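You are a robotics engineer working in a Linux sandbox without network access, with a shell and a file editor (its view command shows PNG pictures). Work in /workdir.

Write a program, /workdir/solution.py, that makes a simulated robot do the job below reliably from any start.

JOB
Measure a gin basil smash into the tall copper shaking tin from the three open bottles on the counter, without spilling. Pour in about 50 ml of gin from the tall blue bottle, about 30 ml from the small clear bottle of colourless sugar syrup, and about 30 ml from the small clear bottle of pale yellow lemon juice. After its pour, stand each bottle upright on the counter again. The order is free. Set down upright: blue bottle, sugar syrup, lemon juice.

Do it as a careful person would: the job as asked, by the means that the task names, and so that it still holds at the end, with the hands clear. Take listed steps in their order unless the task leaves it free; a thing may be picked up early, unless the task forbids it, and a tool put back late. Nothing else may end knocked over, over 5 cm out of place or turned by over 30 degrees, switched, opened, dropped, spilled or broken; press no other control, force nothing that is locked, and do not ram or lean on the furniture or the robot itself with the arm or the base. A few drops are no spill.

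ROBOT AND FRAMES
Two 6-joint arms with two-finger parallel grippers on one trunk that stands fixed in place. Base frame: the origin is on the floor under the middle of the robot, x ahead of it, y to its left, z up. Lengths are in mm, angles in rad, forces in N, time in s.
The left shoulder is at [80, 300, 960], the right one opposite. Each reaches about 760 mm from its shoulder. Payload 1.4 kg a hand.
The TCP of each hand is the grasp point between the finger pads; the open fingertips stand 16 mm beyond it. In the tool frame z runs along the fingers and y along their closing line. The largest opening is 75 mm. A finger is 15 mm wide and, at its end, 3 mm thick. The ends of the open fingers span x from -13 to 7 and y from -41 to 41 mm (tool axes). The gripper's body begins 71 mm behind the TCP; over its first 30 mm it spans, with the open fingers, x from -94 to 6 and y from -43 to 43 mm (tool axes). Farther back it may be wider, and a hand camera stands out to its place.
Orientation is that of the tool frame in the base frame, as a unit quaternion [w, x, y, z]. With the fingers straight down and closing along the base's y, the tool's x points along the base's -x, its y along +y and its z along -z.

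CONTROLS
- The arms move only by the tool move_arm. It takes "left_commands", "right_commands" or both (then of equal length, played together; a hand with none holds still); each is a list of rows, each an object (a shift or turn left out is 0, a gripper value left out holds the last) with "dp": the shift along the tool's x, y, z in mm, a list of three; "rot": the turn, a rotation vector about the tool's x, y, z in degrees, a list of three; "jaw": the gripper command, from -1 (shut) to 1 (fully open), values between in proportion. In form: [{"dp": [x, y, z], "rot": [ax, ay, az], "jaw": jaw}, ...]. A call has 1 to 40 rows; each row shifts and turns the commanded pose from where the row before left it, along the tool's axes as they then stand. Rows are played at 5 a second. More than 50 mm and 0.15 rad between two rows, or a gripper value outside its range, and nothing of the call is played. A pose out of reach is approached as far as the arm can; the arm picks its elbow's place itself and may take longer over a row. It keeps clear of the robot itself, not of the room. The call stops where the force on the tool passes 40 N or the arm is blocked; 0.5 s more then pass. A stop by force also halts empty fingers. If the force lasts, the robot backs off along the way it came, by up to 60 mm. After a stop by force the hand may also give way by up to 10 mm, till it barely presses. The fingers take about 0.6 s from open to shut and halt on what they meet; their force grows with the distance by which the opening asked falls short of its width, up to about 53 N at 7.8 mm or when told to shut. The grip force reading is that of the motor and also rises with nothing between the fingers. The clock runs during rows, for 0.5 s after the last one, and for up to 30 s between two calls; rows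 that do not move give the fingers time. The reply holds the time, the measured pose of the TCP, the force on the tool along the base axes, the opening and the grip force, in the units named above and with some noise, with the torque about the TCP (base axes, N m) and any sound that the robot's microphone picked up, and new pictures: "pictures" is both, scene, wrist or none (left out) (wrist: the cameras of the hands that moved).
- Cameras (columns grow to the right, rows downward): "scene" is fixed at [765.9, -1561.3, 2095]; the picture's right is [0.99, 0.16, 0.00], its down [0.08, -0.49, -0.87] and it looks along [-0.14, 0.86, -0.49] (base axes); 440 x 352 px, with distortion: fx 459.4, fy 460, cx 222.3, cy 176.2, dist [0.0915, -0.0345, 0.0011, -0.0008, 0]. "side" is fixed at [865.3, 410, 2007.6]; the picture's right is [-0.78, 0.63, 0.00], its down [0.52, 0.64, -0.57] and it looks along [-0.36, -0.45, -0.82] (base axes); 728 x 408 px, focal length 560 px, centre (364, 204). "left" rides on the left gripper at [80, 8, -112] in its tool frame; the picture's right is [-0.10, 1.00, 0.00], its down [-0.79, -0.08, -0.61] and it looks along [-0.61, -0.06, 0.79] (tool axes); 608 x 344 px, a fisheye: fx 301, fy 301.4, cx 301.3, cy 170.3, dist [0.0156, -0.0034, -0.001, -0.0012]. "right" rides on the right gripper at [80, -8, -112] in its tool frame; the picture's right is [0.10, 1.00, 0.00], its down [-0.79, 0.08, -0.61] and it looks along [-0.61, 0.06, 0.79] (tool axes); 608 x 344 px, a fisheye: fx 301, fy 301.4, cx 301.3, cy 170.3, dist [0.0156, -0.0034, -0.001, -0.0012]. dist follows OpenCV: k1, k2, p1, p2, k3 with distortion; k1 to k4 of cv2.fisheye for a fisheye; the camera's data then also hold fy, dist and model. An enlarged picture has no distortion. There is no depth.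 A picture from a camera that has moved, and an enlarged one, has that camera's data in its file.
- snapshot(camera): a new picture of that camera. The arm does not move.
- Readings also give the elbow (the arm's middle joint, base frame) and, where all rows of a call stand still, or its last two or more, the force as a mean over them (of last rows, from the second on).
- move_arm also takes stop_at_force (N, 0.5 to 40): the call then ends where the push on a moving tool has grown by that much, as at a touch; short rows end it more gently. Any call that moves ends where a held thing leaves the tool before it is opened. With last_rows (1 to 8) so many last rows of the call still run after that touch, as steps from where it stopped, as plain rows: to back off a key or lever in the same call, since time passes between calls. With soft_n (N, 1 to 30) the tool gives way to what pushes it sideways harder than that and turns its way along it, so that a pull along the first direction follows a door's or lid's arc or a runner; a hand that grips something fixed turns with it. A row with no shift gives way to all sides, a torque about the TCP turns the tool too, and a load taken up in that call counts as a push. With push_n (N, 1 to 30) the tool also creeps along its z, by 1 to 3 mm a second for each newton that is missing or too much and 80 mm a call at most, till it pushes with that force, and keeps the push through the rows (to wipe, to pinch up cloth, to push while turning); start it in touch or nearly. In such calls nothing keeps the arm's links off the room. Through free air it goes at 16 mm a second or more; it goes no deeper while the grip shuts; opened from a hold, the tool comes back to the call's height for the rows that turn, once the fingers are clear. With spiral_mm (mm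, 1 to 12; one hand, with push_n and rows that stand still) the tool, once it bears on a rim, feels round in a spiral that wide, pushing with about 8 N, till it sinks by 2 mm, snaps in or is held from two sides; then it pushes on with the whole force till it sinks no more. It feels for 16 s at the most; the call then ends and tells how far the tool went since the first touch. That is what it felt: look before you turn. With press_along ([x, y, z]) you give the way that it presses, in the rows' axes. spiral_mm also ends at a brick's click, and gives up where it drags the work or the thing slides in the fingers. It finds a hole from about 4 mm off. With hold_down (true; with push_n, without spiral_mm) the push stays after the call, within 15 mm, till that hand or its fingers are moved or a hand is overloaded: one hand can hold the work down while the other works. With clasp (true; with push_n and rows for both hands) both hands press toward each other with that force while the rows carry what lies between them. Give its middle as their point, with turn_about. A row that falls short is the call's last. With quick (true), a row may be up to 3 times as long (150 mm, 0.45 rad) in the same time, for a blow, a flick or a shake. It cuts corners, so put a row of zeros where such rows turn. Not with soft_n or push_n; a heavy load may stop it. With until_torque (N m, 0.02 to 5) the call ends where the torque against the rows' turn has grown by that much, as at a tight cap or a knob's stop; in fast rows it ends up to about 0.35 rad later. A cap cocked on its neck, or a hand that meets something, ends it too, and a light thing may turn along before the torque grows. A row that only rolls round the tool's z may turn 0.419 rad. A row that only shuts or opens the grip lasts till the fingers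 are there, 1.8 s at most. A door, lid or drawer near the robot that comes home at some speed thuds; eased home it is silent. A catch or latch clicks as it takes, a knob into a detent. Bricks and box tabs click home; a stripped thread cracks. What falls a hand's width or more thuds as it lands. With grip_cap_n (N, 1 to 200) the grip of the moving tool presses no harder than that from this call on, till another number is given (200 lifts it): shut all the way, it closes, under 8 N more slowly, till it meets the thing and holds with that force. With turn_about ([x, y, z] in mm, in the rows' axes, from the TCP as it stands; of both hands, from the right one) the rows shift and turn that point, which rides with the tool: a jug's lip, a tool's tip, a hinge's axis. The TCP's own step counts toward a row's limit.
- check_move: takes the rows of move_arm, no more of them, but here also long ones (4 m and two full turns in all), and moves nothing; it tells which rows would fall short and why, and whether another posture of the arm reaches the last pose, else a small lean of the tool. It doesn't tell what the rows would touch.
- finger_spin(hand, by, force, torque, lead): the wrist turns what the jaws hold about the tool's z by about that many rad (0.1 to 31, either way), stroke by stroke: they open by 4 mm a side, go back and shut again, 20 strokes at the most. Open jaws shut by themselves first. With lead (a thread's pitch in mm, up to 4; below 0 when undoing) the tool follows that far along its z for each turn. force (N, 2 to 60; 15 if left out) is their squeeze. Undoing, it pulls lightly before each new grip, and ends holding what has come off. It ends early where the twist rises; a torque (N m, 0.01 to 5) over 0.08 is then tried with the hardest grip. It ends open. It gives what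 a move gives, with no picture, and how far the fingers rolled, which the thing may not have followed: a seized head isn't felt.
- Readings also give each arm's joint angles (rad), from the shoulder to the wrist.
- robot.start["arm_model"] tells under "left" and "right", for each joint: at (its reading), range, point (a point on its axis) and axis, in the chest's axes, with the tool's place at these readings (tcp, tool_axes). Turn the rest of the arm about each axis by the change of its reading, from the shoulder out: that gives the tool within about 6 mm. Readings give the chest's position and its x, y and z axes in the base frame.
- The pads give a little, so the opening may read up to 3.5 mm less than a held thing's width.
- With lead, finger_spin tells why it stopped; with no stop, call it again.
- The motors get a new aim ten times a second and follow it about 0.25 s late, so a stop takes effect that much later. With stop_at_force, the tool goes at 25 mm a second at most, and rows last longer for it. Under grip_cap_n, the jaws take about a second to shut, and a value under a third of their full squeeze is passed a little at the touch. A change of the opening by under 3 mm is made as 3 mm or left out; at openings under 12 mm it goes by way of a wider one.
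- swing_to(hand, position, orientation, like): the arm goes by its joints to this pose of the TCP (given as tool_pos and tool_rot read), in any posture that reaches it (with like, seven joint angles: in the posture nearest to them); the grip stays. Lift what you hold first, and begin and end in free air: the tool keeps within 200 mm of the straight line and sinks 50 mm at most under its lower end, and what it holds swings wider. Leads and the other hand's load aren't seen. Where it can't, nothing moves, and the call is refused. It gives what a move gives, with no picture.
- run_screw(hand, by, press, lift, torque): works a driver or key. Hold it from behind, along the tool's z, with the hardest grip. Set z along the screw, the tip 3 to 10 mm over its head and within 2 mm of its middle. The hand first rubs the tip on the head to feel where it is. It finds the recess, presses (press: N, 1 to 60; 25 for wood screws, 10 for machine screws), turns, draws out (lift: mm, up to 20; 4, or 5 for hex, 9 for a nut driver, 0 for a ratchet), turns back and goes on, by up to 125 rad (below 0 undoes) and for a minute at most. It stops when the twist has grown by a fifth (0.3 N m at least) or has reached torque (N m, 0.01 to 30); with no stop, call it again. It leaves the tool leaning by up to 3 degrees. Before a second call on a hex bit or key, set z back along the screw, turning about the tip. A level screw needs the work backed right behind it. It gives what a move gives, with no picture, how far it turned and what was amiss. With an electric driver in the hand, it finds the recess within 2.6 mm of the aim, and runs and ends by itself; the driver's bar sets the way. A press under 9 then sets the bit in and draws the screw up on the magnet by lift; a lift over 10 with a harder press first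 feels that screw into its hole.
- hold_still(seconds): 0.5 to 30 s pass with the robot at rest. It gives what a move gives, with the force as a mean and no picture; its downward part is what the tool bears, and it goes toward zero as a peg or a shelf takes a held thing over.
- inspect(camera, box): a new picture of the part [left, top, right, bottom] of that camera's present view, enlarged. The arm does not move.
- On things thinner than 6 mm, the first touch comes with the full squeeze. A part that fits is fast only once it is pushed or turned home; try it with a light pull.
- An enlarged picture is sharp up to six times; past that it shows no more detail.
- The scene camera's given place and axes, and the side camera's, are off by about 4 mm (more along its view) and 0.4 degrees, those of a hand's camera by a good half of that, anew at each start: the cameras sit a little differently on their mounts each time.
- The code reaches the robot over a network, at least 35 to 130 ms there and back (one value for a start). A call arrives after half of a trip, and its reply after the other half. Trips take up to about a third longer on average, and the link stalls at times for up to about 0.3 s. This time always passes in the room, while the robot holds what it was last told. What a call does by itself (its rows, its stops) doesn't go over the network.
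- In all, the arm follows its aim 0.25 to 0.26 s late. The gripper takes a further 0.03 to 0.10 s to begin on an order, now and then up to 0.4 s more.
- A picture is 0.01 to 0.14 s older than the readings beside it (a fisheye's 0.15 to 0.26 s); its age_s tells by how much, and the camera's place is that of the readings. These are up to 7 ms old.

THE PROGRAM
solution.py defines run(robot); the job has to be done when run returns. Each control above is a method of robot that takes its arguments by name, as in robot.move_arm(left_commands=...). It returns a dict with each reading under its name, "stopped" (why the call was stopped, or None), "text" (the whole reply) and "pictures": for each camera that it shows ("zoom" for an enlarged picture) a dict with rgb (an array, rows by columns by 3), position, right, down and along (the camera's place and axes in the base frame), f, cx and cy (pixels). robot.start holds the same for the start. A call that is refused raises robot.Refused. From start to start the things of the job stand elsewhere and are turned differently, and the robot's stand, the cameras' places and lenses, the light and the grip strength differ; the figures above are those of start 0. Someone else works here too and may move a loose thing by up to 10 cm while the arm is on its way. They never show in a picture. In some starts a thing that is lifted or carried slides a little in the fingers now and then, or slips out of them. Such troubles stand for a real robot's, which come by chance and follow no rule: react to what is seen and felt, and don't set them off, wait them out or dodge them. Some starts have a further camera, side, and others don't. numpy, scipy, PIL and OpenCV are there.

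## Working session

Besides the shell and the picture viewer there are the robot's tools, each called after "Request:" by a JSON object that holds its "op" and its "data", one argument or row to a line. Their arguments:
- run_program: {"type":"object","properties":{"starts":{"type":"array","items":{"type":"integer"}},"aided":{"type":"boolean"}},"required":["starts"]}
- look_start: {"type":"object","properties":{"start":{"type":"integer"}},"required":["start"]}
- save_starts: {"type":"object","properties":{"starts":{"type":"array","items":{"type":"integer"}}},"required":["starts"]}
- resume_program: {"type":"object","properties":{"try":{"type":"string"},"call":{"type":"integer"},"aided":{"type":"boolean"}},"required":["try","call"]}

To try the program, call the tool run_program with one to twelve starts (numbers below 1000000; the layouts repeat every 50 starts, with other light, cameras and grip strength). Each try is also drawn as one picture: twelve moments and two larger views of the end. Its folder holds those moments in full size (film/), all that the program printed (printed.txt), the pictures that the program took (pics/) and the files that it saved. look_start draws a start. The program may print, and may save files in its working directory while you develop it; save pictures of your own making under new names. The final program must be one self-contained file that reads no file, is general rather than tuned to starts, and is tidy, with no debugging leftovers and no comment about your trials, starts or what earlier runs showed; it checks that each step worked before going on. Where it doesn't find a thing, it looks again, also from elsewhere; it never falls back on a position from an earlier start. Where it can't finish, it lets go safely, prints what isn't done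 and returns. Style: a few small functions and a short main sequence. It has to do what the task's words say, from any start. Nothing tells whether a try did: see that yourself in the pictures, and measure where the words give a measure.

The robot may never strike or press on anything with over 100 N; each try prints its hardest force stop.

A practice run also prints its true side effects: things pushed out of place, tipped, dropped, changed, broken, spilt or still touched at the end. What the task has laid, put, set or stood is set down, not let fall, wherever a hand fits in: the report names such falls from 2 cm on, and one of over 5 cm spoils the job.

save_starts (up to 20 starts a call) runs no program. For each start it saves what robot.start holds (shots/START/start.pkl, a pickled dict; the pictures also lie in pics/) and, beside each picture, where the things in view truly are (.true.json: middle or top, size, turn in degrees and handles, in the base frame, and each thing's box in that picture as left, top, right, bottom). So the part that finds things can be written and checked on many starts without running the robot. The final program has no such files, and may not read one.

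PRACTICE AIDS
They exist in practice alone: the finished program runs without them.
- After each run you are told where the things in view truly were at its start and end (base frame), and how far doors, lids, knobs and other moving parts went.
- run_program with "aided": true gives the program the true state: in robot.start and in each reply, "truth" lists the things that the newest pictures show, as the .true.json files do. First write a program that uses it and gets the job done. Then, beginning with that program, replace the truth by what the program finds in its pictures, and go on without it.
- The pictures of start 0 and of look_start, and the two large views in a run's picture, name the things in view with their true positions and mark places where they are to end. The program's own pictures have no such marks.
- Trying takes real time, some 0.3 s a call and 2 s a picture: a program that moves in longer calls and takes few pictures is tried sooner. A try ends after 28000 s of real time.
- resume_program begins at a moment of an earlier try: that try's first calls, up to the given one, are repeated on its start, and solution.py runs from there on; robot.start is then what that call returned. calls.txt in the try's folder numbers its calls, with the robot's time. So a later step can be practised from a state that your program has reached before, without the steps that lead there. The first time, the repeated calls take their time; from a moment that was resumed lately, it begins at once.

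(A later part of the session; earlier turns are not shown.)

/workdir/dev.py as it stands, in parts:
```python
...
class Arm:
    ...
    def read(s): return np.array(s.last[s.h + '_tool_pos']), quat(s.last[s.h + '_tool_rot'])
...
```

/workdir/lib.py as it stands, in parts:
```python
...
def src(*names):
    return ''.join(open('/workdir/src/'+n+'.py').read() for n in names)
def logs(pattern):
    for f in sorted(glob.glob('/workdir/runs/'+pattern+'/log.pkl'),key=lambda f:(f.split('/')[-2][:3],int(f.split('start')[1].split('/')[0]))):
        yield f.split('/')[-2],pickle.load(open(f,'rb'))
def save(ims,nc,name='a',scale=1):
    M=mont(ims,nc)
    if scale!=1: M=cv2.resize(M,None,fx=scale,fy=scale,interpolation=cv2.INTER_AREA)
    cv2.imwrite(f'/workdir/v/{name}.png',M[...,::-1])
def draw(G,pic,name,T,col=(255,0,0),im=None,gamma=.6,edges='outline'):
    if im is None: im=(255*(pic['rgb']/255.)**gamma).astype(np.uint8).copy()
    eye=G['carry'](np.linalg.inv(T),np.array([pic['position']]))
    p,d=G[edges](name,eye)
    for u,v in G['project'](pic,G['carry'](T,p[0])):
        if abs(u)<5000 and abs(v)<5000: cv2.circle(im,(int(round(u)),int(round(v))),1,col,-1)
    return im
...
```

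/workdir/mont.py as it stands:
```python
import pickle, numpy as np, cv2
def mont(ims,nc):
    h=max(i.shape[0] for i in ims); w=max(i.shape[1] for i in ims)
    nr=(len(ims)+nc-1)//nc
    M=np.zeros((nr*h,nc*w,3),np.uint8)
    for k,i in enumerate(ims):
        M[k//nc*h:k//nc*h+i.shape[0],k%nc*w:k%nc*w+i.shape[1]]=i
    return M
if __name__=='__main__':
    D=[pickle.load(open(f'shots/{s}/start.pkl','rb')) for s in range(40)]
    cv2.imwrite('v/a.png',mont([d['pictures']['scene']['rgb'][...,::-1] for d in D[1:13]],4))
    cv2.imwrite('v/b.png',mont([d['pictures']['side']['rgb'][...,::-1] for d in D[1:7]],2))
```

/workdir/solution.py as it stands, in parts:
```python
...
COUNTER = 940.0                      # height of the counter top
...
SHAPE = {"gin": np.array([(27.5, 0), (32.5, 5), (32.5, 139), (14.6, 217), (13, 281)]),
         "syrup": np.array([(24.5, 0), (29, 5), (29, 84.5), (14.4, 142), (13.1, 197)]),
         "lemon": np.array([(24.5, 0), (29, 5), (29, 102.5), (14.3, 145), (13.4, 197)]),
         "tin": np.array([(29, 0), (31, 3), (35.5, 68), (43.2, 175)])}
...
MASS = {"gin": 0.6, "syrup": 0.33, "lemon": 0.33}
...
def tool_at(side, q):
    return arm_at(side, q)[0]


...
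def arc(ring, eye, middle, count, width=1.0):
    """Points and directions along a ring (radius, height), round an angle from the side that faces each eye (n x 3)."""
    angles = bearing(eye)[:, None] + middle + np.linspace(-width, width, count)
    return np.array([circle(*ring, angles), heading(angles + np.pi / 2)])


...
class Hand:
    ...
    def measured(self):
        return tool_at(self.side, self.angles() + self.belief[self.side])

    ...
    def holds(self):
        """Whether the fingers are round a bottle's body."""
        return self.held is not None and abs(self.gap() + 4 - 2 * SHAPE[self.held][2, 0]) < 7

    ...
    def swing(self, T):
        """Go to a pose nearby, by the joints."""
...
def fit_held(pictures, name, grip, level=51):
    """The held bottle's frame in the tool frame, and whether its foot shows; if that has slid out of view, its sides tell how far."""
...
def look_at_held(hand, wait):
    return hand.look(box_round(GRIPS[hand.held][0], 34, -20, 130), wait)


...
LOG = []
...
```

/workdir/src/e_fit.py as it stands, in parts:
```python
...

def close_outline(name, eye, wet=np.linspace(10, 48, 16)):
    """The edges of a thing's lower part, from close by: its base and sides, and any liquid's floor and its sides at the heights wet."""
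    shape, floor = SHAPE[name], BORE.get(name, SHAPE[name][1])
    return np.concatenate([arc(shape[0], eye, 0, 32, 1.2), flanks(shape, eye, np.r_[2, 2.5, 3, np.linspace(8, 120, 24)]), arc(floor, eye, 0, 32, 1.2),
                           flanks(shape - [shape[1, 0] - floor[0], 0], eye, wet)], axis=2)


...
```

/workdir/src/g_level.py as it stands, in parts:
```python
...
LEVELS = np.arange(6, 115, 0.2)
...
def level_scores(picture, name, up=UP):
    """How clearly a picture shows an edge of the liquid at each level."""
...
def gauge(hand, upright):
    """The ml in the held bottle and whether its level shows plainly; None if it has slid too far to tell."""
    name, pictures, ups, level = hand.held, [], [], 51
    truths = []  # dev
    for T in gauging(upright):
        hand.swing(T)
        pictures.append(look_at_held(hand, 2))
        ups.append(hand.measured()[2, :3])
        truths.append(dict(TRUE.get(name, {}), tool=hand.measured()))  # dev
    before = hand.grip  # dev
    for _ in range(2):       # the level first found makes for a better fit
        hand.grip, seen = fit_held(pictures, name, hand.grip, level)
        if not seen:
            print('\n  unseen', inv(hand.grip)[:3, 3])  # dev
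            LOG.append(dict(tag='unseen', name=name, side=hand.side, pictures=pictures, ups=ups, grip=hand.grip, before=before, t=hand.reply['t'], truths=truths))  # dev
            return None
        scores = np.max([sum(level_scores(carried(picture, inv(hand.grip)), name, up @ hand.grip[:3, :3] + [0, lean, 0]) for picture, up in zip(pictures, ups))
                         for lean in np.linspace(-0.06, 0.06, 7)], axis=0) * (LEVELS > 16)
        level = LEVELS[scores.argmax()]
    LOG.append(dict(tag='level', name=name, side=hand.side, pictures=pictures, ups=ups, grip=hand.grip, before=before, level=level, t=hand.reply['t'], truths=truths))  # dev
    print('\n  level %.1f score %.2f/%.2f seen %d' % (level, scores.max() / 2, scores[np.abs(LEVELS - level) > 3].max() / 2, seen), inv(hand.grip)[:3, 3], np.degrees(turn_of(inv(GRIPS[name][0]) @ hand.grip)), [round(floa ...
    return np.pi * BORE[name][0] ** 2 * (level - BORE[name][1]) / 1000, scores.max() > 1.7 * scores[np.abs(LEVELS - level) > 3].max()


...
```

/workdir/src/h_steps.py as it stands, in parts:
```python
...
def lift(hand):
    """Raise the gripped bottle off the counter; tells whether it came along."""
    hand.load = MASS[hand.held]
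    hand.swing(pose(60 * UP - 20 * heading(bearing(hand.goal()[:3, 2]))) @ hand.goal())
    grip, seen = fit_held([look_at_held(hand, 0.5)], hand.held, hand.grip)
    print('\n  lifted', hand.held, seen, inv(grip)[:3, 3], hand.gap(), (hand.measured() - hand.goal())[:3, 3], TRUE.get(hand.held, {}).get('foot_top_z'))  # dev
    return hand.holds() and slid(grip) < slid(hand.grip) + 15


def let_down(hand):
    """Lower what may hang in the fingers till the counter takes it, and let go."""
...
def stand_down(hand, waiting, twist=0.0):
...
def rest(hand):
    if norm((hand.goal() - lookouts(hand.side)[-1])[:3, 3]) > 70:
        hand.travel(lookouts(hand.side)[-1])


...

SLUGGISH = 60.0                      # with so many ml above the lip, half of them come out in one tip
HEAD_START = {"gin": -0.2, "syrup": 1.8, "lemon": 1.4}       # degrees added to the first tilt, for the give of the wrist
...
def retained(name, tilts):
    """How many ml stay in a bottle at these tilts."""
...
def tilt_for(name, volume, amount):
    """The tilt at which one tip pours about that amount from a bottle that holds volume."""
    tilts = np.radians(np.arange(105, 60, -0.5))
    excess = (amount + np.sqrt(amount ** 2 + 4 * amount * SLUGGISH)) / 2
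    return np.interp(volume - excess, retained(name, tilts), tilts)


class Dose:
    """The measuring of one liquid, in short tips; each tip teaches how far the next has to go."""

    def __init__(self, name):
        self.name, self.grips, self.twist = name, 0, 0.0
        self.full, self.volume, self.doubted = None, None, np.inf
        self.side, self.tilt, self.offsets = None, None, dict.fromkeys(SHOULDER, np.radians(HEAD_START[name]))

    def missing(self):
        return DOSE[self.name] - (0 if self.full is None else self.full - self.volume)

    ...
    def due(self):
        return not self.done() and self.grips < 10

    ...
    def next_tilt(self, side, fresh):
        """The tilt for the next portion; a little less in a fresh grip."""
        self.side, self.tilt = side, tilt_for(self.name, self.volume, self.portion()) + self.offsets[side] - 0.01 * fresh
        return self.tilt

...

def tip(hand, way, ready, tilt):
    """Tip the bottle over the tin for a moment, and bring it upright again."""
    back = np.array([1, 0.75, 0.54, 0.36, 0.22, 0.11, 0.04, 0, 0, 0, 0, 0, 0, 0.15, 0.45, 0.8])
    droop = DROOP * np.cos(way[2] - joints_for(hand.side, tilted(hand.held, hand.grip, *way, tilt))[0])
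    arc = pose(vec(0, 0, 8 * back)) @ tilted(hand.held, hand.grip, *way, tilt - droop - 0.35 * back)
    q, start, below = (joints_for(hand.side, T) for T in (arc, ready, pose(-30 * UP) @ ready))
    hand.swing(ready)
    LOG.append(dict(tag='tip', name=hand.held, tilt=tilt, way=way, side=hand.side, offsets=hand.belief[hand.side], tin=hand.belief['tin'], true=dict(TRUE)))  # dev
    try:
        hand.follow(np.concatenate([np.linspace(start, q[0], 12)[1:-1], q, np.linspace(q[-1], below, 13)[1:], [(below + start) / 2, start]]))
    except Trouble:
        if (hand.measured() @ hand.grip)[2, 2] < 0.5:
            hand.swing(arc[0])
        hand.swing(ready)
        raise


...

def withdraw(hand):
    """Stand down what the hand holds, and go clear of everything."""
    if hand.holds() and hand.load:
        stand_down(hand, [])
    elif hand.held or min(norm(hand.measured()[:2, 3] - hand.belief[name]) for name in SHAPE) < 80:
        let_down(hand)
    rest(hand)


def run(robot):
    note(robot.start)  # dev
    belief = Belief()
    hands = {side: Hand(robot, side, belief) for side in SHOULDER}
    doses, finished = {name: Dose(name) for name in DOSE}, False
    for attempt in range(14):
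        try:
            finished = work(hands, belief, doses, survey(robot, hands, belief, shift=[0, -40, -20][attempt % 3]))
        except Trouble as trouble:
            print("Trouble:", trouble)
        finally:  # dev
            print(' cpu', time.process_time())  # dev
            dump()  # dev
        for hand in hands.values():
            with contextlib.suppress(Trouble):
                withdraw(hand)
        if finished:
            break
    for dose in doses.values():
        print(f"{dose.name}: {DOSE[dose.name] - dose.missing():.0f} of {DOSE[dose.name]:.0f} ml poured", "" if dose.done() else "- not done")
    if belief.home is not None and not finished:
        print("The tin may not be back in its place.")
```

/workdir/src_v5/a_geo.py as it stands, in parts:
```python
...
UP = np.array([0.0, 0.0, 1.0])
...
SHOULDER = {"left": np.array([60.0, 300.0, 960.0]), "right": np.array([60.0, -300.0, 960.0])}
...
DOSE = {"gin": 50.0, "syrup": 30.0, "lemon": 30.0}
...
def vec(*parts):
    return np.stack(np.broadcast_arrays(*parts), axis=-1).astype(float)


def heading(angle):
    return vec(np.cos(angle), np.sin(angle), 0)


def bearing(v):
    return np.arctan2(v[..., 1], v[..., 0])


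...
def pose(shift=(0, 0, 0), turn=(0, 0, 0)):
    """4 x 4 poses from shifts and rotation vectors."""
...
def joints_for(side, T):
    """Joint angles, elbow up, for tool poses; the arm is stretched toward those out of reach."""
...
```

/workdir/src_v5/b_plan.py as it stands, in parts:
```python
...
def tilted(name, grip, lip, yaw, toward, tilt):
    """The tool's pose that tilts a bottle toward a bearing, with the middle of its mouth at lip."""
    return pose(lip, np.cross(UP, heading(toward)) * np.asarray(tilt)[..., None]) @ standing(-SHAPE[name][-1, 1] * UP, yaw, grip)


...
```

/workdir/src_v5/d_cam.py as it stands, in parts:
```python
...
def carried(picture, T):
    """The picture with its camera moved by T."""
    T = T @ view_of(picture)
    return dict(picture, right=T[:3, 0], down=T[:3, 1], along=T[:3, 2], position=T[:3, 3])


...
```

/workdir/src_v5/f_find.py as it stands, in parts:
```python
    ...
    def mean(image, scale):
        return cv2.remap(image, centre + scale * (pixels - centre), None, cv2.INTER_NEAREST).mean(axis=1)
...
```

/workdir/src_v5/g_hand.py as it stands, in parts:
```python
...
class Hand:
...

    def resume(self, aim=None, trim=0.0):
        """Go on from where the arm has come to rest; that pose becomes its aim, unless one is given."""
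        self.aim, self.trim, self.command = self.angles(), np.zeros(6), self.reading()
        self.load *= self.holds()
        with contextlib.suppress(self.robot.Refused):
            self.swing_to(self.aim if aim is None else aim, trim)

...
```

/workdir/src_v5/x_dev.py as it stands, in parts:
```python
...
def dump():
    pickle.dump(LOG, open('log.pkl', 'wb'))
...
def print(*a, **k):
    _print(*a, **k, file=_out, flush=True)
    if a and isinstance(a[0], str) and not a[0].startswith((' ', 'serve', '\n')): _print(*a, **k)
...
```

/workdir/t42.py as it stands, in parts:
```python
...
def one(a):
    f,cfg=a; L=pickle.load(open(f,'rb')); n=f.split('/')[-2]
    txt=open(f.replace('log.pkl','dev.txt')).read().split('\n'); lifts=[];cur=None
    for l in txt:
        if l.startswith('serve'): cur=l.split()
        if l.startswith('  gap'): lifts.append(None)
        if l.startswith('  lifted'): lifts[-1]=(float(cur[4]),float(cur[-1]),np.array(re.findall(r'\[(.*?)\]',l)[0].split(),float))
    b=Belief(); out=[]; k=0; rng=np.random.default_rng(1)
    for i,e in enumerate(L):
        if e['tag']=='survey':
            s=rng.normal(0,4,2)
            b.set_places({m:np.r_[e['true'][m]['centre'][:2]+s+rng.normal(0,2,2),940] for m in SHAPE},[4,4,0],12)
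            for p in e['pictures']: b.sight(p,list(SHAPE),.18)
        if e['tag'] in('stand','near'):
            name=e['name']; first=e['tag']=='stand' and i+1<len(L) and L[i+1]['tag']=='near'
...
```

```bash
cd /workdir; grep -B1 -A1 'passed its limit' runs/04[4-9]*/dev.txt runs/05*/dev.txt | cut -c1-230; cat > t53.py <<'E'
from lib import *
exec(src('a_geo','b_plan'))
R=[]
for pat in sys.argv[1:]:
  for n,L in logs(pat):
    g={}; o={}
    for e in L:
        if e['tag']=='level': g[e['name']]=e['grip']
        if e['tag']=='tip':
            back=np.array([1,.5,0]); arc=pose(vec(0,0,8*back))@tilted(e['name'],g[e['name']],*e['way'],e['tilt']-.35*back)
            q=joints_for(e['side'],arc); o.setdefault((e['name'],e['side']),[]).append(np.degrees(q[:,2]-e['offsets'][2]).min())
    print(n,{k[0][0]+k[1][0]:(round(min(v)),len(v)) for k,v in o.items()})
E
python t53.py '05*'
```

```text
runs/045_start24/dev.txt-   tin 1.30 1.30
runs/045_start24/dev.txt:   note 267.7 stopped in row 27 (right hand): the force on the tool passed its limit at 40 N (the readings are from after the stop); the commanded pose is now the measured one
runs/045_start24/dev.txt:   note 269.5 stopped (right hand): the force on the tool passed its limit at 40 N (the readings are from after the stop); the commanded pose is now the measured one
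runs/045_start24/dev.txt:Trouble: stopped (right hand): the force on the tool passed its limit at 40 N (the readings are from after the stop); the commanded pose is now the measured one
runs/045_start24/dev.txt- cpu 67.97494197
--
runs/045_start24/dev.txt-   tin 1.30 1.30
runs/045_start24/dev.txt:   note 585.5 stopped in row 27 (right hand): the force on the tool passed its limit at 40 N (the readings are from after the stop); the commanded pose is now the measured one
runs/045_start24/dev.txt:   note 587.4 stopped (right hand): the force on the tool passed its limit at 40 N (the readings are from after the stop); the commanded pose is now the measured one
runs/045_start24/dev.txt:Trouble: stopped (right hand): the force on the tool passed its limit at 40 N (the readings are from after the stop); the commanded pose is now the measured one
runs/045_start24/dev.txt- cpu 169.058489807
--
runs/047_start24/dev.txt-   tin 1.31 1.31
runs/047_start24/dev.txt:   note 336.0 stopped in row 27 (right hand): the force on the tool passed its limit at 40 N (the readings are from after the stop); the commanded pose is now the measured one
runs/047_start24/dev.txt:   note 337.6 stopped (right hand): the force on the tool passed its limit at 40 N (the readings are from after the stop); the commanded pose is now the measured one
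runs/047_start24/dev.txt:Trouble: stopped (right hand): the force on the tool passed its limit at 40 N (the readings are from after the stop); the commanded pose is now the measured one
runs/047_start24/dev.txt- cpu 118.968103737
--
runs/047_start24/dev.txt-   tin 1.31 1.31
runs/047_start24/dev.txt:   note 447.7 stopped in row 26 (right hand): the force on the tool passed its limit at 40 N (the readings are from after the stop); the commanded pose is now the measured one
runs/047_start24/dev.txt:   note 449.3 stopped (right hand): the force on the tool passed its limit at 40 N (the readings are from after the stop); the commanded pose is now the measured one
runs/047_start24/dev.txt:Trouble: stopped (right hand): the force on the tool passed its limit at 40 N (the readings are from after the stop); the commanded pose is now the measured one
runs/047_start24/dev.txt- cpu 158.488618598
--
runs/047_start24/dev.txt-   tin 1.31 1.31
runs/047_start24/dev.txt:   note 561.3 stopped in row 27 (right hand): the force on the tool passed its limit at 40 N (the readings are from after the stop); the commanded pose is now the measured one
runs/047_start24/dev.txt:   note 563.1 stopped (right hand): the force on the tool passed its limit at 40 N (the readings are from after the stop); the commanded pose is now the measured one
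runs/047_start24/dev.txt:Trouble: stopped (right hand): the force on the tool passed its limit at 40 N (the readings are from after the stop); the commanded pose is now the measured one
runs/047_start24/dev.txt- cpu 202.266638584
--
runs/047_start24/dev.txt-   tin 1.29 1.29
runs/047_start24/dev.txt:   note 676.3 stopped in row 28 (right hand): the force on the tool passed its limit at 40 N (the readings are from after the stop); the commanded pose is now the measured one
runs/047_start24/dev.txt:   note 678.1 stopped (right hand): the force on the tool passed its limit at 40 N (the readings are from after the stop); the commanded pose is now the measured one
runs/047_start24/dev.txt:Trouble: stopped (right hand): the force on the tool passed its limit at 40 N (the readings are from after the stop); the commanded pose is now the measured one
runs/047_start24/dev.txt- cpu 249.893688936
--
runs/047_start24/dev.txt-   tin 1.28 1.28
runs/047_start24/dev.txt:   note 791.0 stopped in row 26 (right hand): the force on the tool passed its limit at 40 N (the readings are from after the stop); the commanded pose is now the measured one
runs/047_start24/dev.txt:   note 792.8 stopped (right hand): the force on the tool passed its limit at 40 N (the readings are from after the stop); the commanded pose is now the measured one
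runs/047_start24/dev.txt:Trouble: stopped (right hand): the force on the tool passed its limit at 40 N (the readings are from after the stop); the commanded pose is now the measured one
runs/047_start24/dev.txt- cpu 296.0708714
--
runs/047_start24/dev.txt-   tin 1.28 1.28
runs/047_start24/dev.txt:   note 906.8 stopped in row 25 (right hand): the force on the tool passed its limit at 40 N (the readings are from after the stop); the commanded pose is now the measured one
runs/047_start24/dev.txt:   note 908.5 stopped (right hand): the force on the tool passed its limit at 40 N (the readings are from after the stop); the commanded pose is now the measured one
runs/047_start24/dev.txt:Trouble: stopped (right hand): the force on the tool passed its limit at 40 N (the readings are from after the stop); the commanded pose is now the measured one
runs/047_start24/dev.txt- cpu 340.511548104
--
runs/047_start24/dev.txt-   tin 1.28 1.28
runs/047_start24/dev.txt:   note 1023.6 stopped in row 26 (right hand): the force on the tool passed its limit at 40 N (the readings are from after the stop); the commanded pose is now the measured one
runs/047_start24/dev.txt:   note 1025.4 stopped (right hand): the force on the tool passed its limit at 40 N (the readings are from after the stop); the commanded pose is now the measured one
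runs/047_start24/dev.txt:Trouble: stopped (right hand): the force on the tool passed its limit at 40 N (the readings are from after the stop); the commanded pose is now the measured one
runs/047_start24/dev.txt- cpu 383.615530655
--
runs/053_start74/dev.txt-   tin 1.19 1.19
runs/053_start74/dev.txt:   note 982.6 stopped in row 28 (right hand): the force on the tool passed its limit at 40 N (the readings are from after the stop); the commanded pose is now the measured one
runs/053_start74/dev.txt-   miss [236.4  63.5 -64. ] 0.33 [ 20.   53.5 -41.9 -25.2  56.9 -60.2] [  5.2  -5.5  76.   35.6  65.3 -11.2] [-12.3, -5.7, -9.6]
runs/053_start74/dev.txt:   note 984.4 stopped (right hand): the force on the tool passed its limit at 40 N (the readings are from after the stop); the commanded pose is now the measured one
runs/053_start74/dev.txt-   miss [  1.   -1.8 -61.1] 0.33 [-0.4 -0.9  9.1  1.2 -1.2 -1. ] [ 25.7  51.4  25.1  13.3 122.6 -66.3] [5.6, 2.5, -1.8]
runs/053_start74/dev.txt:Trouble: stopped (right hand): the force on the tool passed its limit at 40 N (the readings are from after the stop); the commanded pose is now the measured one
runs/053_start74/dev.txt- cpu 403.961251505
050_start0 {'gl': (82, 9), 'sr': (40, 4), 'lr': (69, 5)}
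050_start19 {'gr': (37, 3), 'll': (33, 3), 'sl': (35, 4)}
050_start24 {'gr': (69, 7), 'll': (33, 4), 'sr': (39, 1)}
050_start50 {'gr': (49, 7), 'sl': (57, 6), 'll': (78, 4)}
051_start58 {'gl': (62, 6), 'll': (40, 5), 'sr': (30, 5)}
051_start59 {'gl': (80, 5), 'sl': (33, 5), 'll': (44, 5)}
051_start60 {'gr': (69, 5), 'll': (79, 4), 'sr': (64, 4)}
051_start61 {'gr': (94, 7), 'sr': (65, 4), 'll': (76, 4)}
051_start62 {'gr': (50, 6), 'll': (33, 4), 'sl': (32, 4)}
051_start63 {'gr': (107, 4), 'sr': (104, 4), 'll': (97, 4)}
051_start64 {'gl': (58, 6), 'sr': (32, 5), 'll': (37, 5)}
051_start65 {'gl': (55, 5), 'lr': (59, 5), 'sr': (58, 6)}
051_start66 {'gr': (74, 5), 'sr': (41, 5), 'll': (26, 2), 'lr': (45, 4)}
051_start67 {'gr': (98, 4), 'sr': (92, 4), 'll': (42, 4)}
051_start68 {'gl': (75, 4), 'll': (70, 4), 'sr': (41, 4)}
051_start69 {'gr': (30, 4), 'll': (31, 4), 'sl': (26, 6)}
052_start70 {'gr': (84, 3), 'sr': (78, 4), 'll': (39, 4)}
052_start71 {'gr': (44, 5), 'll': (60, 5), 'sl': (61, 4)}
052_start72 {'gl': (82, 6), 'sr': (39, 5), 'll': (41, 4)}
052_start73 {'gr': (76, 5), 'sr': (66, 4), 'll': (37, 4)}
053_start74 {'gr': (74, 2), 'gl': (78, 3), 'sr': (25, 4), 'sl': (27, 4), 'll': (34, 6)}
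053_start75 {'gl': (96, 4), 'gr': (66, 5), 'll': (73, 4), 'sr': (34, 5)}
053_start76 {'gr': (57, 4), 'sr': (26, 4), 'lr': (31, 6)}
053_start77 {'gr': (76, 5), 'sl': (27, 4), 'll': (40, 3)}
053_start78 {'gl': (86, 5), 'll': (61, 4), 'sl': (65, 5)}
053_start79 {'gl': (64, 4), 'sr': (38, 4), 'll': (24, 7)}
053_start80 {'gr': (85, 5), 'sr': (44, 4), 'll': (37, 3)}
053_start81 {'gl': (51, 4), 'gr': (82, 4), 'sr': (48, 3), 'll': (39, 3), 'lr': (47, 1)}
053_start82 {'gl': (71, 4), 'll': (27, 5), 'sr': (23, 5)}
053_start83 {'gr': (61, 4), 'sr': (40, 6), 'lr': (32, 5)}
053_start84 {'gr': (83, 4), 'lr': (45, 4), 'sr': (38, 5)}
053_start85 {'gr': (78, 6), 'sr': (47, 4), 'll': (26, 4)}
```

View /workdir/runs/053_start74/film.png

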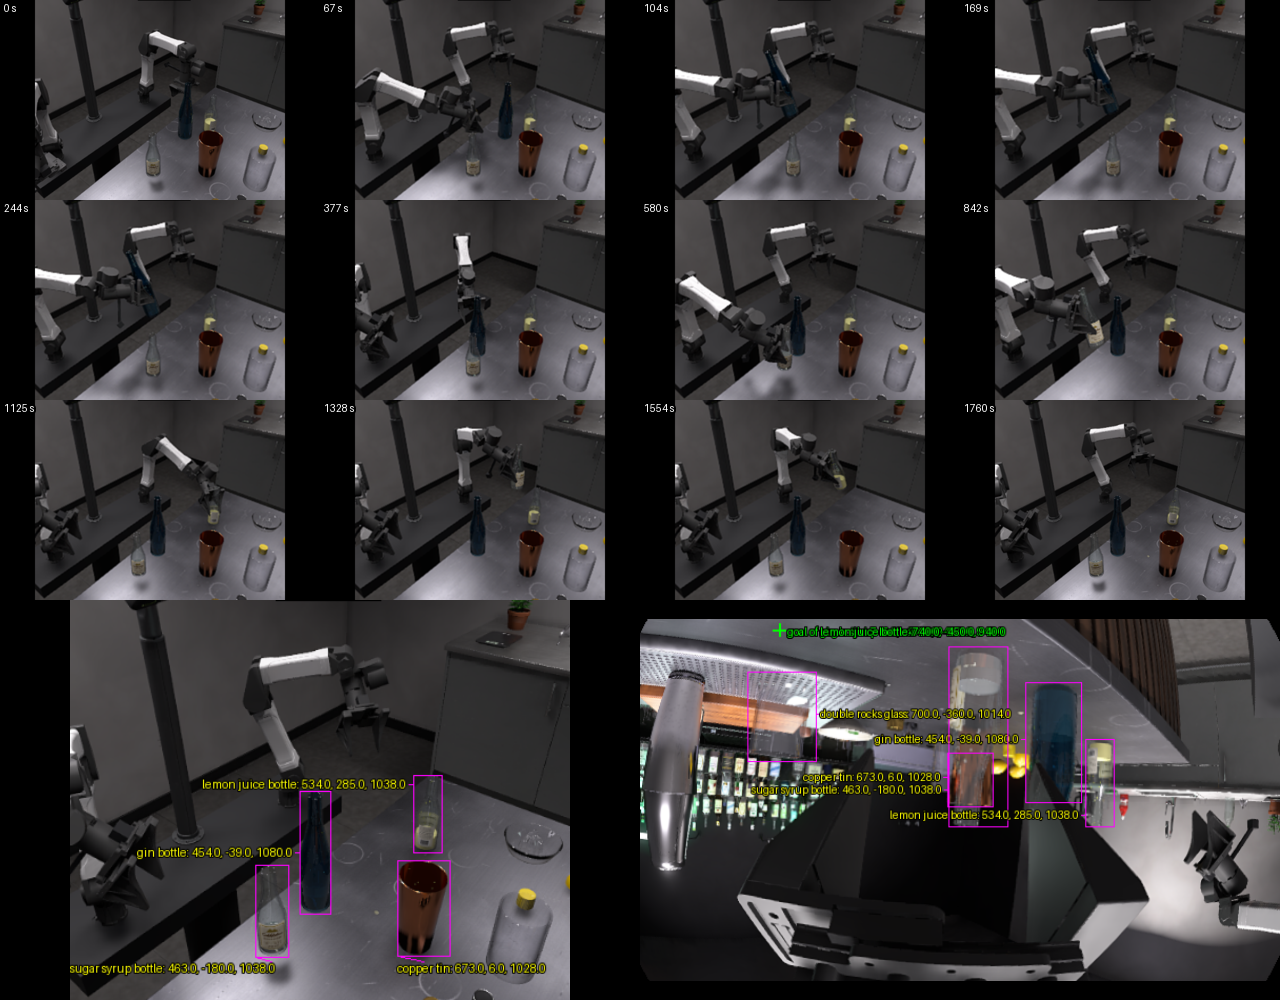

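```bash
cd /workdir; cat > t54.py <<'E'
from lib import *
import re
exec(src('a_geo','b_plan'))
h=src('h_steps'); exec(h[h.index('SLUGGISH ='):h.index('class Dose')])
R=[]
for pat in sys.argv[1:]:
 for f in sorted(glob.glob('/workdir/runs/'+pat+'/dev.txt')):
    n=f.split('/')[-2]; full={}; prev={}; k=0; sl=[]
    for l in open(f):
        w=l.split()
        if l.startswith('serve'): side=w[2]; k=0
        if l.startswith('  level'): sl.append(float(re.findall(r'\[(.*?)\]',l)[0].split()[2]))
        if l.startswith('  TIP'):
            name=w[1]; v,o,off,g=float(w[3]),float(w[5]),float(w[7]),float(w[9]); full.setdefault(name,v)
            miss=DOSE[name]-(full[name]-v); need=o+np.degrees(tilt_for(name,v,0)-tilt_for(name,v,max(g,.3)))
            R.append((n,name,side,k,miss,.5*miss+1,g,off,need,prev.get(name,(np.nan,))[0],sl[-1]-sl[-3] if len(sl)>2 else 0,name not in prev)); prev[name]=(need,); k+=1
pickle.dump(R,open('t54.pkl','wb'))
for name in DOSE:
    print(name)
    r=[x for x in R if x[1]==name]
    f=np.array([x[6:9] for x in r if x[-1]]); print(' first got',np.sort(f[:,0]),'need',np.percentile(f[:,2],[10,50,90]))
    for lo,hi in((0,5),(5,9),(9,14),(14,22),(22,60)):
        a=np.array([x[6]-x[4] for x in r if not x[-1] and lo<=x[4]<hi]); b=np.array([x[6]-x[5] for x in r if not x[-1] and lo<=x[4]<hi])
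        if len(a): print('  missing',lo,hi,'n',len(a),'got-portion mean %.1f sd %.1f'%(b.mean(),b.std()),'top overshoots',np.sort(a)[-4:])
E
python t54.py '053*' '052*' '051*'
```

```text
gin
 first got [-1.1 -0.6  0.3  1.1  1.4  1.4  2.5  3.   3.3  4.2  5.   5.3  5.8  6.1  6.9  6.9  7.2  8.9  9.1  9.7 11.6 11.6 12.2 14.4 15.2 15.2 17.2 18.6] need [-0.3  0.1  0.6]
  missing 0 5 n 5 got-portion mean -2.1 sd 2.0 top overshoots [-4.6 -2.  -1.7 -0.6]
  missing 5 9 n 22 got-portion mean 1.7 sd 3.2 top overshoots [2.9 3.2 3.5 3.8]
  missing 9 14 n 17 got-portion mean -0.0 sd 4.1 top overshoots [-0.3  0.7  0.9  3.2]
  missing 14 22 n 14 got-portion mean -0.6 sd 3.1 top overshoots [-7.6 -5.1 -1.5 -0.4]
  missing 22 60 n 57 got-portion mean -5.0 sd 6.9 top overshoots [-7.1 -7.1 -6.5 -6.5]
syrup
 first got [ 3.1  3.8  4.4  4.6  4.9  5.3  6.8  7.3  7.5  8.8  9.5  9.7  9.7 10.1 10.4 11.  11.5 11.7 11.9 12.6 12.6 12.8 13.  13.5 13.5 13.5 13.7 17.4] need [1.5 1.9 2.8]
  missing 0 5 n 27 got-portion mean 0.2 sd 1.7 top overshoots [1.5 2.4 3.3 3.8]
  missing 5 9 n 24 got-portion mean -1.1 sd 1.5 top overshoots [-2.  -1.5 -1.3  0.8]
  missing 9 14 n 21 got-portion mean -1.3 sd 3.1 top overshoots [-4.1 -4.  -0.9  3.8]
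  missing 14 22 n 21 got-portion mean -1.1 sd 2.6 top overshoots [-7.  -7.  -6.5 -4.6]
  missing 22 60 n 9 got-portion mean -1.5 sd 1.3 top overshoots [-12.4 -12.3 -11.5 -11. ]
lemon
 first got [ 1.8  2.9  2.9  4.9  5.7  6.8  6.8  7.1  7.7  8.4  8.4  8.6  8.8  8.8  8.8  8.8  9.   9.   9.7 10.4 11.  11.3 12.1 13.  14.3 15.2 17.2 17.6] need [1.  1.7 2.4]
  missing 0 5 n 29 got-portion mean -0.2 sd 1.8 top overshoots [2.  2.  2.9 3. ]
  missing 5 9 n 15 got-portion mean 0.1 sd 1.2 top overshoots [-1.6 -1.4 -0.9  0.2]
  missing 9 14 n 21 got-portion mean -1.0 sd 1.6 top overshoots [-4.  -3.7 -3.6 -3.5]
  missing 14 22 n 24 got-portion mean -1.9 sd 3.9 top overshoots [-4.2 -4.2 -4.1 -0.2]
  missing 22 60 n 9 got-portion mean -1.4 sd 2.8 top overshoots [-11.9 -11.6 -10.8  -7.9]
```

```bash
cd /workdir; cat > t55.py <<'E'
from lib import *
exec(src('a_geo','b_plan'))
h=src('h_steps'); h='\n'.join(l for l in h.split('\n') if not l.endswith('# dev')); exec(h[h.index('SLUGGISH ='):h.index('def tip(')])
tl=np.radians(np.arange(105,60,-.5)); RET={n:retained(n,tl) for n in DOSE}
def tilt_for(name,volume,amount):
    return np.interp(volume-(amount+np.sqrt(amount**2+4*amount*SLUGGISH))/2,RET[name],tl)
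def out(name,v,t):
    e=max(v-np.interp(-t,-tl,RET[name]),0); return e*e/(e+SLUGGISH)
def sim(name,a,b,stop,gain,cap,rng):
    class D(Dose):
        def portion(s): return a*s.missing()+b
        def done(s): return s.missing()<stop
    d=D(name); v=v0=rng.uniform(90,115) if name!='gin' else rng.uniform(180,250); need=np.radians(HEAD_START[name]+.2+rng.normal()*.6); n=0
    noise=lambda: .6*rng.standard_t(4)
    d.full=d.volume=v+noise(); bias=0
    while not d.done() and n<25:
        t=d.next_tilt('left',n==0); n+=1
        if rng.random()<.2: need+=np.radians(rng.normal()*.5); bias=rng.normal()*1.0
        need+=np.radians(rng.normal()*.15+.05)
        v-=out(name,v,t-need+np.radians(.15*rng.standard_t(4))); r=v+noise()+bias
        ch=d.tilt-tilt_for(name,d.volume,max(d.volume-r,.3))-d.offsets['left']
        d.offsets['left']+=min(ch,gain*ch,cap(d)); d.volume=r; d.tilt=None
    return v0-v-DOSE[name],n
for name in ('syrup','gin'):
  for a,b,stop,gain,cap in [(.5,1,.06,.7,9),(.5,.5,.06,.7,9),(.4,1,.06,.7,9),(.4,.7,.05,.7,9),(.5,1,.06,.5,9),(.5,1,.06,.7,.4),(.5,.5,.06,.7,.4),(.5,.5,.05,.5,9),(.5,.3,.04,.5,9),(.45,.5,.05,.6,9)]:
    rng=np.random.default_rng(0)
    r=np.array([sim(name,a,b,stop*DOSE[name],gain,lambda d:np.radians(cap if d.missing()<12 else 9),rng) for _ in range(4000)])
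    e=np.abs(r[:,0])/DOSE[name]
    print(name,a,b,stop,gain,cap,'mean %.2f sd %.2f  >10%% %.3f >15%% %.3f >20%% %.3f tips %.1f'%(r[:,0].mean(),r[:,0].std(),(e>.1).mean(),(e>.15).mean(),(e>.2).mean(),r[:,1].mean()))
E
python t55.py
```

```text
syrup 0.5 1 0.06 0.7 9 mean -0.03 sd 2.05  >10% 0.120 >15% 0.031 >20% 0.011 tips 4.4
syrup 0.5 0.5 0.06 0.7 9 mean -0.36 sd 2.04  >10% 0.115 >15% 0.028 >20% 0.011 tips 4.8
syrup 0.4 1 0.06 0.7 9 mean -0.19 sd 2.02  >10% 0.125 >15% 0.031 >20% 0.009 tips 5.4
syrup 0.4 0.7 0.05 0.7 9 mean -0.13 sd 1.98  >10% 0.109 >15% 0.030 >20% 0.011 tips 6.0
syrup 0.5 1 0.06 0.5 9 mean -0.21 sd 2.05  >10% 0.119 >15% 0.031 >20% 0.012 tips 4.8
syrup 0.5 1 0.06 0.7 0.4 mean -0.10 sd 2.05  >10% 0.120 >15% 0.030 >20% 0.012 tips 4.5
syrup 0.5 0.5 0.06 0.7 0.4 mean -0.34 sd 2.05  >10% 0.112 >15% 0.030 >20% 0.011 tips 4.9
syrup 0.5 0.5 0.05 0.5 9 mean -0.26 sd 1.91  >10% 0.106 >15% 0.026 >20% 0.008 tips 5.6
syrup 0.5 0.3 0.04 0.5 9 mean -0.19 sd 1.85  >10% 0.098 >15% 0.025 >20% 0.007 tips 6.2
syrup 0.45 0.5 0.05 0.6 9 mean -0.25 sd 1.93  >10% 0.111 >15% 0.025 >20% 0.008 tips 5.9
gin 0.5 1 0.06 0.7 9 mean 1.35 sd 5.12  >10% 0.171 >15% 0.104 >20% 0.067 tips 5.2
gin 0.5 0.5 0.06 0.7 9 mean 1.10 sd 4.90  >10% 0.172 >15% 0.098 >20% 0.060 tips 5.6
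gin 0.4 1 0.06 0.7 9 mean 0.99 sd 4.95  >10% 0.161 >15% 0.085 >20% 0.056 tips 6.6
gin 0.4 0.7 0.05 0.7 9 mean 1.32 sd 4.86  >10% 0.170 >15% 0.092 >20% 0.059 tips 7.1
gin 0.5 1 0.06 0.5 9 mean 0.99 sd 4.90  >10% 0.166 >15% 0.088 >20% 0.058 tips 6.1
gin 0.5 1 0.06 0.7 0.4 mean 1.35 sd 5.12  >10% 0.171 >15% 0.104 >20% 0.067 tips 5.2
gin 0.5 0.5 0.06 0.7 0.4 mean 1.10 sd 4.90  >10% 0.172 >15% 0.098 >20% 0.060 tips 5.6
gin 0.5 0.5 0.05 0.5 9 mean 1.25 sd 5.12  >10% 0.167 >15% 0.090 >20% 0.058 tips 6.8
gin 0.5 0.3 0.04 0.5 9 mean 1.45 sd 5.05  >10% 0.162 >15% 0.091 >20% 0.059 tips 7.5
gin 0.45 0.5 0.05 0.6 9 mean 1.21 sd 4.91  >10% 0.164 >15% 0.090 >20% 0.059 tips 7.1
```

```bash
cd /workdir; python - <<'E'
p='src/h_steps.py'; s=open(p).read()
def rep(a,b):
    global s
    assert s.count(a)==1,a
    s=s.replace(a,b)
rep('''    hand.swing(ready)
    LOG''','''    approach = np.linspace(start, q[0], 12)[1:-1]
    hand.swing(ready)
    LOG''')
rep("np.concatenate([np.linspace(start, q[0], 12)[1:-1], q,","np.concatenate([approach, q,")
rep("hand.swing(arc[0])","hand.swing(tool_at(hand.side, approach[-3]))")
rep("self.grips < 10","self.grips < 16")
rep('''    if hand.holds() and hand.load:
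        stand_down(hand, [])
    elif hand.held or min(norm(hand.measured()[:2, 3] - hand.belief[name]) for name in SHAPE) < 80:
        let_down(hand)
    rest(hand)
''','''    for attempt in range(5):
        with contextlib.suppress(Trouble):
            if hand.holds() and (hand.measured() @ hand.grip)[2, 3] > COUNTER + 55 and attempt < 3:
                hand.load = MASS[hand.held]
                stand_down(hand, [])
            elif hand.held or min(norm(hand.measured()[:2, 3] - hand.belief[name]) for name in SHAPE) < 80:
                let_down(hand)
            return rest(hand)
''')
rep('''            with contextlib.suppress(Trouble):
                withdraw(hand)
''','''            withdraw(hand)
''')
rep("except Trouble as trouble:","except (Trouble, robot.Refused) as trouble:")
rep('''    grip, seen = fit_held([look_at_held(hand, 0.5)], hand.held, hand.grip)
    print('\\n  lifted', hand.held, seen,''','''    grip, _ = fit_held([look_at_held(hand, 0.5)], hand.held, hand.grip)
    print('\\n  lifted', hand.held, _,''')
open(p,'w').write(s)
E
cat > final.sh <<'E'
cd /workdir; sh mk.sh a_geo b_plan d_cam e_fit f_belief f_find g_hand g_level h_steps; grep -v '# dev$' solution.py > s.tmp; mv s.tmp solution.py
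E
sh final.sh; wc solution.py; python -m pyflakes solution.py; python -c "import solution"; awk '{ if (length($0)>150) print FILENAME": "FNR": "length($0) }' solution.py; sed -n '/^def let_down/,/^def let_go/p' solution.py
```

```text
 1084  6927 53631 solution.py
solution.py: 810: 159
def let_down(hand):
    """Lower what may hang in the fingers till the counter takes it, and let go."""
    hand.load = 0.0
    hand.resume()
    while 12 < hand.gap() < 70 and hand.goal()[2, 3] > max(COUNTER + 70, hand.measured()[2, 3] - 15):
        hand.swing(pose(-15 * UP) @ hand.goal())
    hand.resume()
    let_go(hand)
def let_go(hand):
python3.13: No module named pyflakes
```

```bash
cd /workdir; cat > t56.py <<'E'
from lib import *
exec(src('a_geo','b_plan'))
for pat in sys.argv[1:]:
  for n,L in logs(pat):
    g={}; seen=set()
    for e in L:
        if e['tag']=='level': g[e['name']]=e['grip']
        if e['tag']=='tip' and (e['name'],e['side']) not in seen:
            back=np.array([1,.75,.45,.15,0]); 
            def q3(k):
                arc=pose(vec(0,0,8*back)-k*back[:,None]*heading(e['way'][1]))@tilted(e['name'],g[e['name']],*e['way'],e['tilt']-.35*back)
                return np.degrees(joints_for(e['side'],arc)[:,2]-e['offsets'][2])
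            if q3(0).min()<33:
                seen.add((e['name'],e['side'])); lip,yaw,tw=e['way']
                print(n,e['name'],e['side'],'way %.0f swerve %.0f'%(np.degrees(tw-yaw),np.degrees(yaw-bearing(np.r_[e['tin'],0]-SHOULDER[e['side']]))),(lip-np.r_[e['tin'],940]).round(),q3(0).round(),q3(8).round(),'slid %.0f'%inv(g[e['name']])[2,3])
E
python t56.py '05*' '047*24'
```

```text
050_start24 lemon left way -90 swerve 0 [ -4.  20. 250.] [33. 34. 35. 36. 36.] [41. 40. 39. 37. 36.] slid 56
051_start58 syrup right way 90 swerve -18 [-15. -19. 240.] [30. 32. 34. 36. 36.] [39. 38. 38. 37. 36.] slid 57
051_start62 syrup left way 90 swerve -18 [-24.  -1. 240.] [32. 34. 36. 38. 38.] [40. 40. 40. 39. 38.] slid 59
051_start64 syrup right way 90 swerve -18 [-17. -18. 240.] [32. 34. 37. 38. 39.] [40. 40. 40. 39. 39.] slid 57
051_start66 lemon left way -105 swerve 27 [-13.  16. 257.] [26. 26. 28. 29. 30.] [35. 34. 33. 31. 30.] slid 59
051_start69 gin right way -90 swerve 45 [-17.  -1. 220.] [33. 36. 39. 40. 40.] [38. 40. 41. 41. 40.] slid 57
051_start69 lemon left way -105 swerve 27 [-15.  14. 257.] [32. 34. 35. 36. 36.] [40. 40. 39. 37. 36.] slid 57
051_start69 syrup left way 105 swerve -27 [-21.  -0. 257.] [26. 27. 30. 32. 32.] [35. 35. 35. 33. 32.] slid 63
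053_start74 syrup right way 90 swerve -9 [ -1. -17. 257.] [33. 34. 36. 38. 38.] [41. 40. 40. 39. 38.] slid 57
053_start74 syrup left way -90 swerve 18 [ -4.  17. 257.] [30. 33. 36. 39. 40.] [39. 39. 40. 40. 40.] slid 57
053_start76 syrup right way 90 swerve -18 [ -3. -17. 257.] [26. 29. 32. 35. 36.] [35. 36. 36. 36. 36.] slid 62
053_start76 lemon right way -90 swerve 18 [-16.   6. 257.] [31. 34. 36. 38. 39.] [39. 39. 39. 39. 39.] slid 56
053_start77 syrup left way 90 swerve -18 [-16.  -6. 257.] [27. 30. 34. 37. 38.] [36. 37. 38. 38. 38.] slid 59
053_start79 lemon left way -90 swerve 9 [-12.  21. 240.] [32. 33. 34. 35. 35.] [39. 39. 37. 36. 35.] slid 56
053_start82 lemon left way -90 swerve 18 [-16.  18. 240.] [27. 30. 33. 35. 36.] [36. 37. 37. 36. 36.] slid 54
053_start82 syrup right way 90 swerve -9 [-13. -20. 240.] [29. 30. 31. 32. 33.] [37. 36. 35. 34. 33.] slid 52
053_start83 lemon right way 90 swerve -27 [-15. -13. 250.] [32. 35. 38. 40. 41.] [39. 40. 41. 41. 41.] slid 58
053_start85 lemon left way -90 swerve 18 [ -8.  18. 250.] [26. 26. 29. 32. 33.] [33. 33. 33. 33. 33.] slid 55
047_start24 syrup right way 90 swerve -9 [  5. -15. 257.] [27. 29. 31. 33. 34.] [37. 36. 36. 35. 34.] slid 57
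```

```bash
cd /workdir; python - <<'E'
p='src/h_steps.py'; s=open(p).read()
def rep(a,b):
    global s
    assert s.count(a)==1,a
    s=s.replace(a,b)
rep("arc = pose(vec(0, 0, 8 * back)) @","arc = pose(np.outer(8 * back, UP - heading(way[1]))) @")
rep("if hand.holds() and (hand.measured() @ hand.grip)[2, 3] > COUNTER + 55 and attempt < 3:","if hand.carries() and attempt < 3:")
open(p,'w').write(s)
p='src/g_hand.py'; s=open(p).read()
rep('''    def resume(self''','''    def carries(self):
        """Whether the hand holds a bottle well above the counter."""
        return self.held in MASS and self.holds() and (self.measured() @ self.grip)[2, 3] > COUNTER + 55

    def resume(self''')
open(p,'w').write(s)
p='src/g_level.py'; s=open(p).read()
rep('''        scores = np.max([sum(level_scores(carried(picture, inv(hand.grip)), name, up @ hand.grip[:3, :3] + [0, lean, 0]) for picture, up in zip(pictures, ups))
                         for lean in np.linspace(-0.06, 0.06, 7)], axis=0) * (LEVELS > 16)
''','''        views = [(carried(picture, inv(hand.grip)), up @ hand.grip[:3, :3]) for picture, up in zip(pictures, ups)]
        scores = np.max([sum(level_scores(view, name, up + [0, lean, 0]) for view, up in views)
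                         for lean in np.linspace(-0.06, 0.06, 7)], axis=0) * (LEVELS > 16)
''')
open(p,'w').write(s)
p='src/x_dev.py'; s=open(p).read()
s=s.replace("> 1800","> 3000")
open(p,'w').write(s)
E
sh dev.sh; python -c "import solution"
```

```text
(no output)
```

```bash
cd /workdir; cat > t57.py <<'E'
from lib import *
exec(src('a_geo','b_plan','d_cam','e_fit'))
# the non-plain / doubtful gaugings of the last batch
ims=[]
for n,L in logs(sys.argv[1]):
    for e in L:
        if e['tag']=='unseen':
            im=draw(globals(),e['pictures'][0],e['name'],e['grip'],edges='close_outline'); im=cv2.resize(im,(320,int(320*im.shape[0]/im.shape[1])))
            cv2.putText(im,n[4:]+' '+e['name'],(3,14),0,.45,(255,255,0)); ims.append(im)
save(ims,4)
E
python t57.py '053*'
```

```text
(no output)
```

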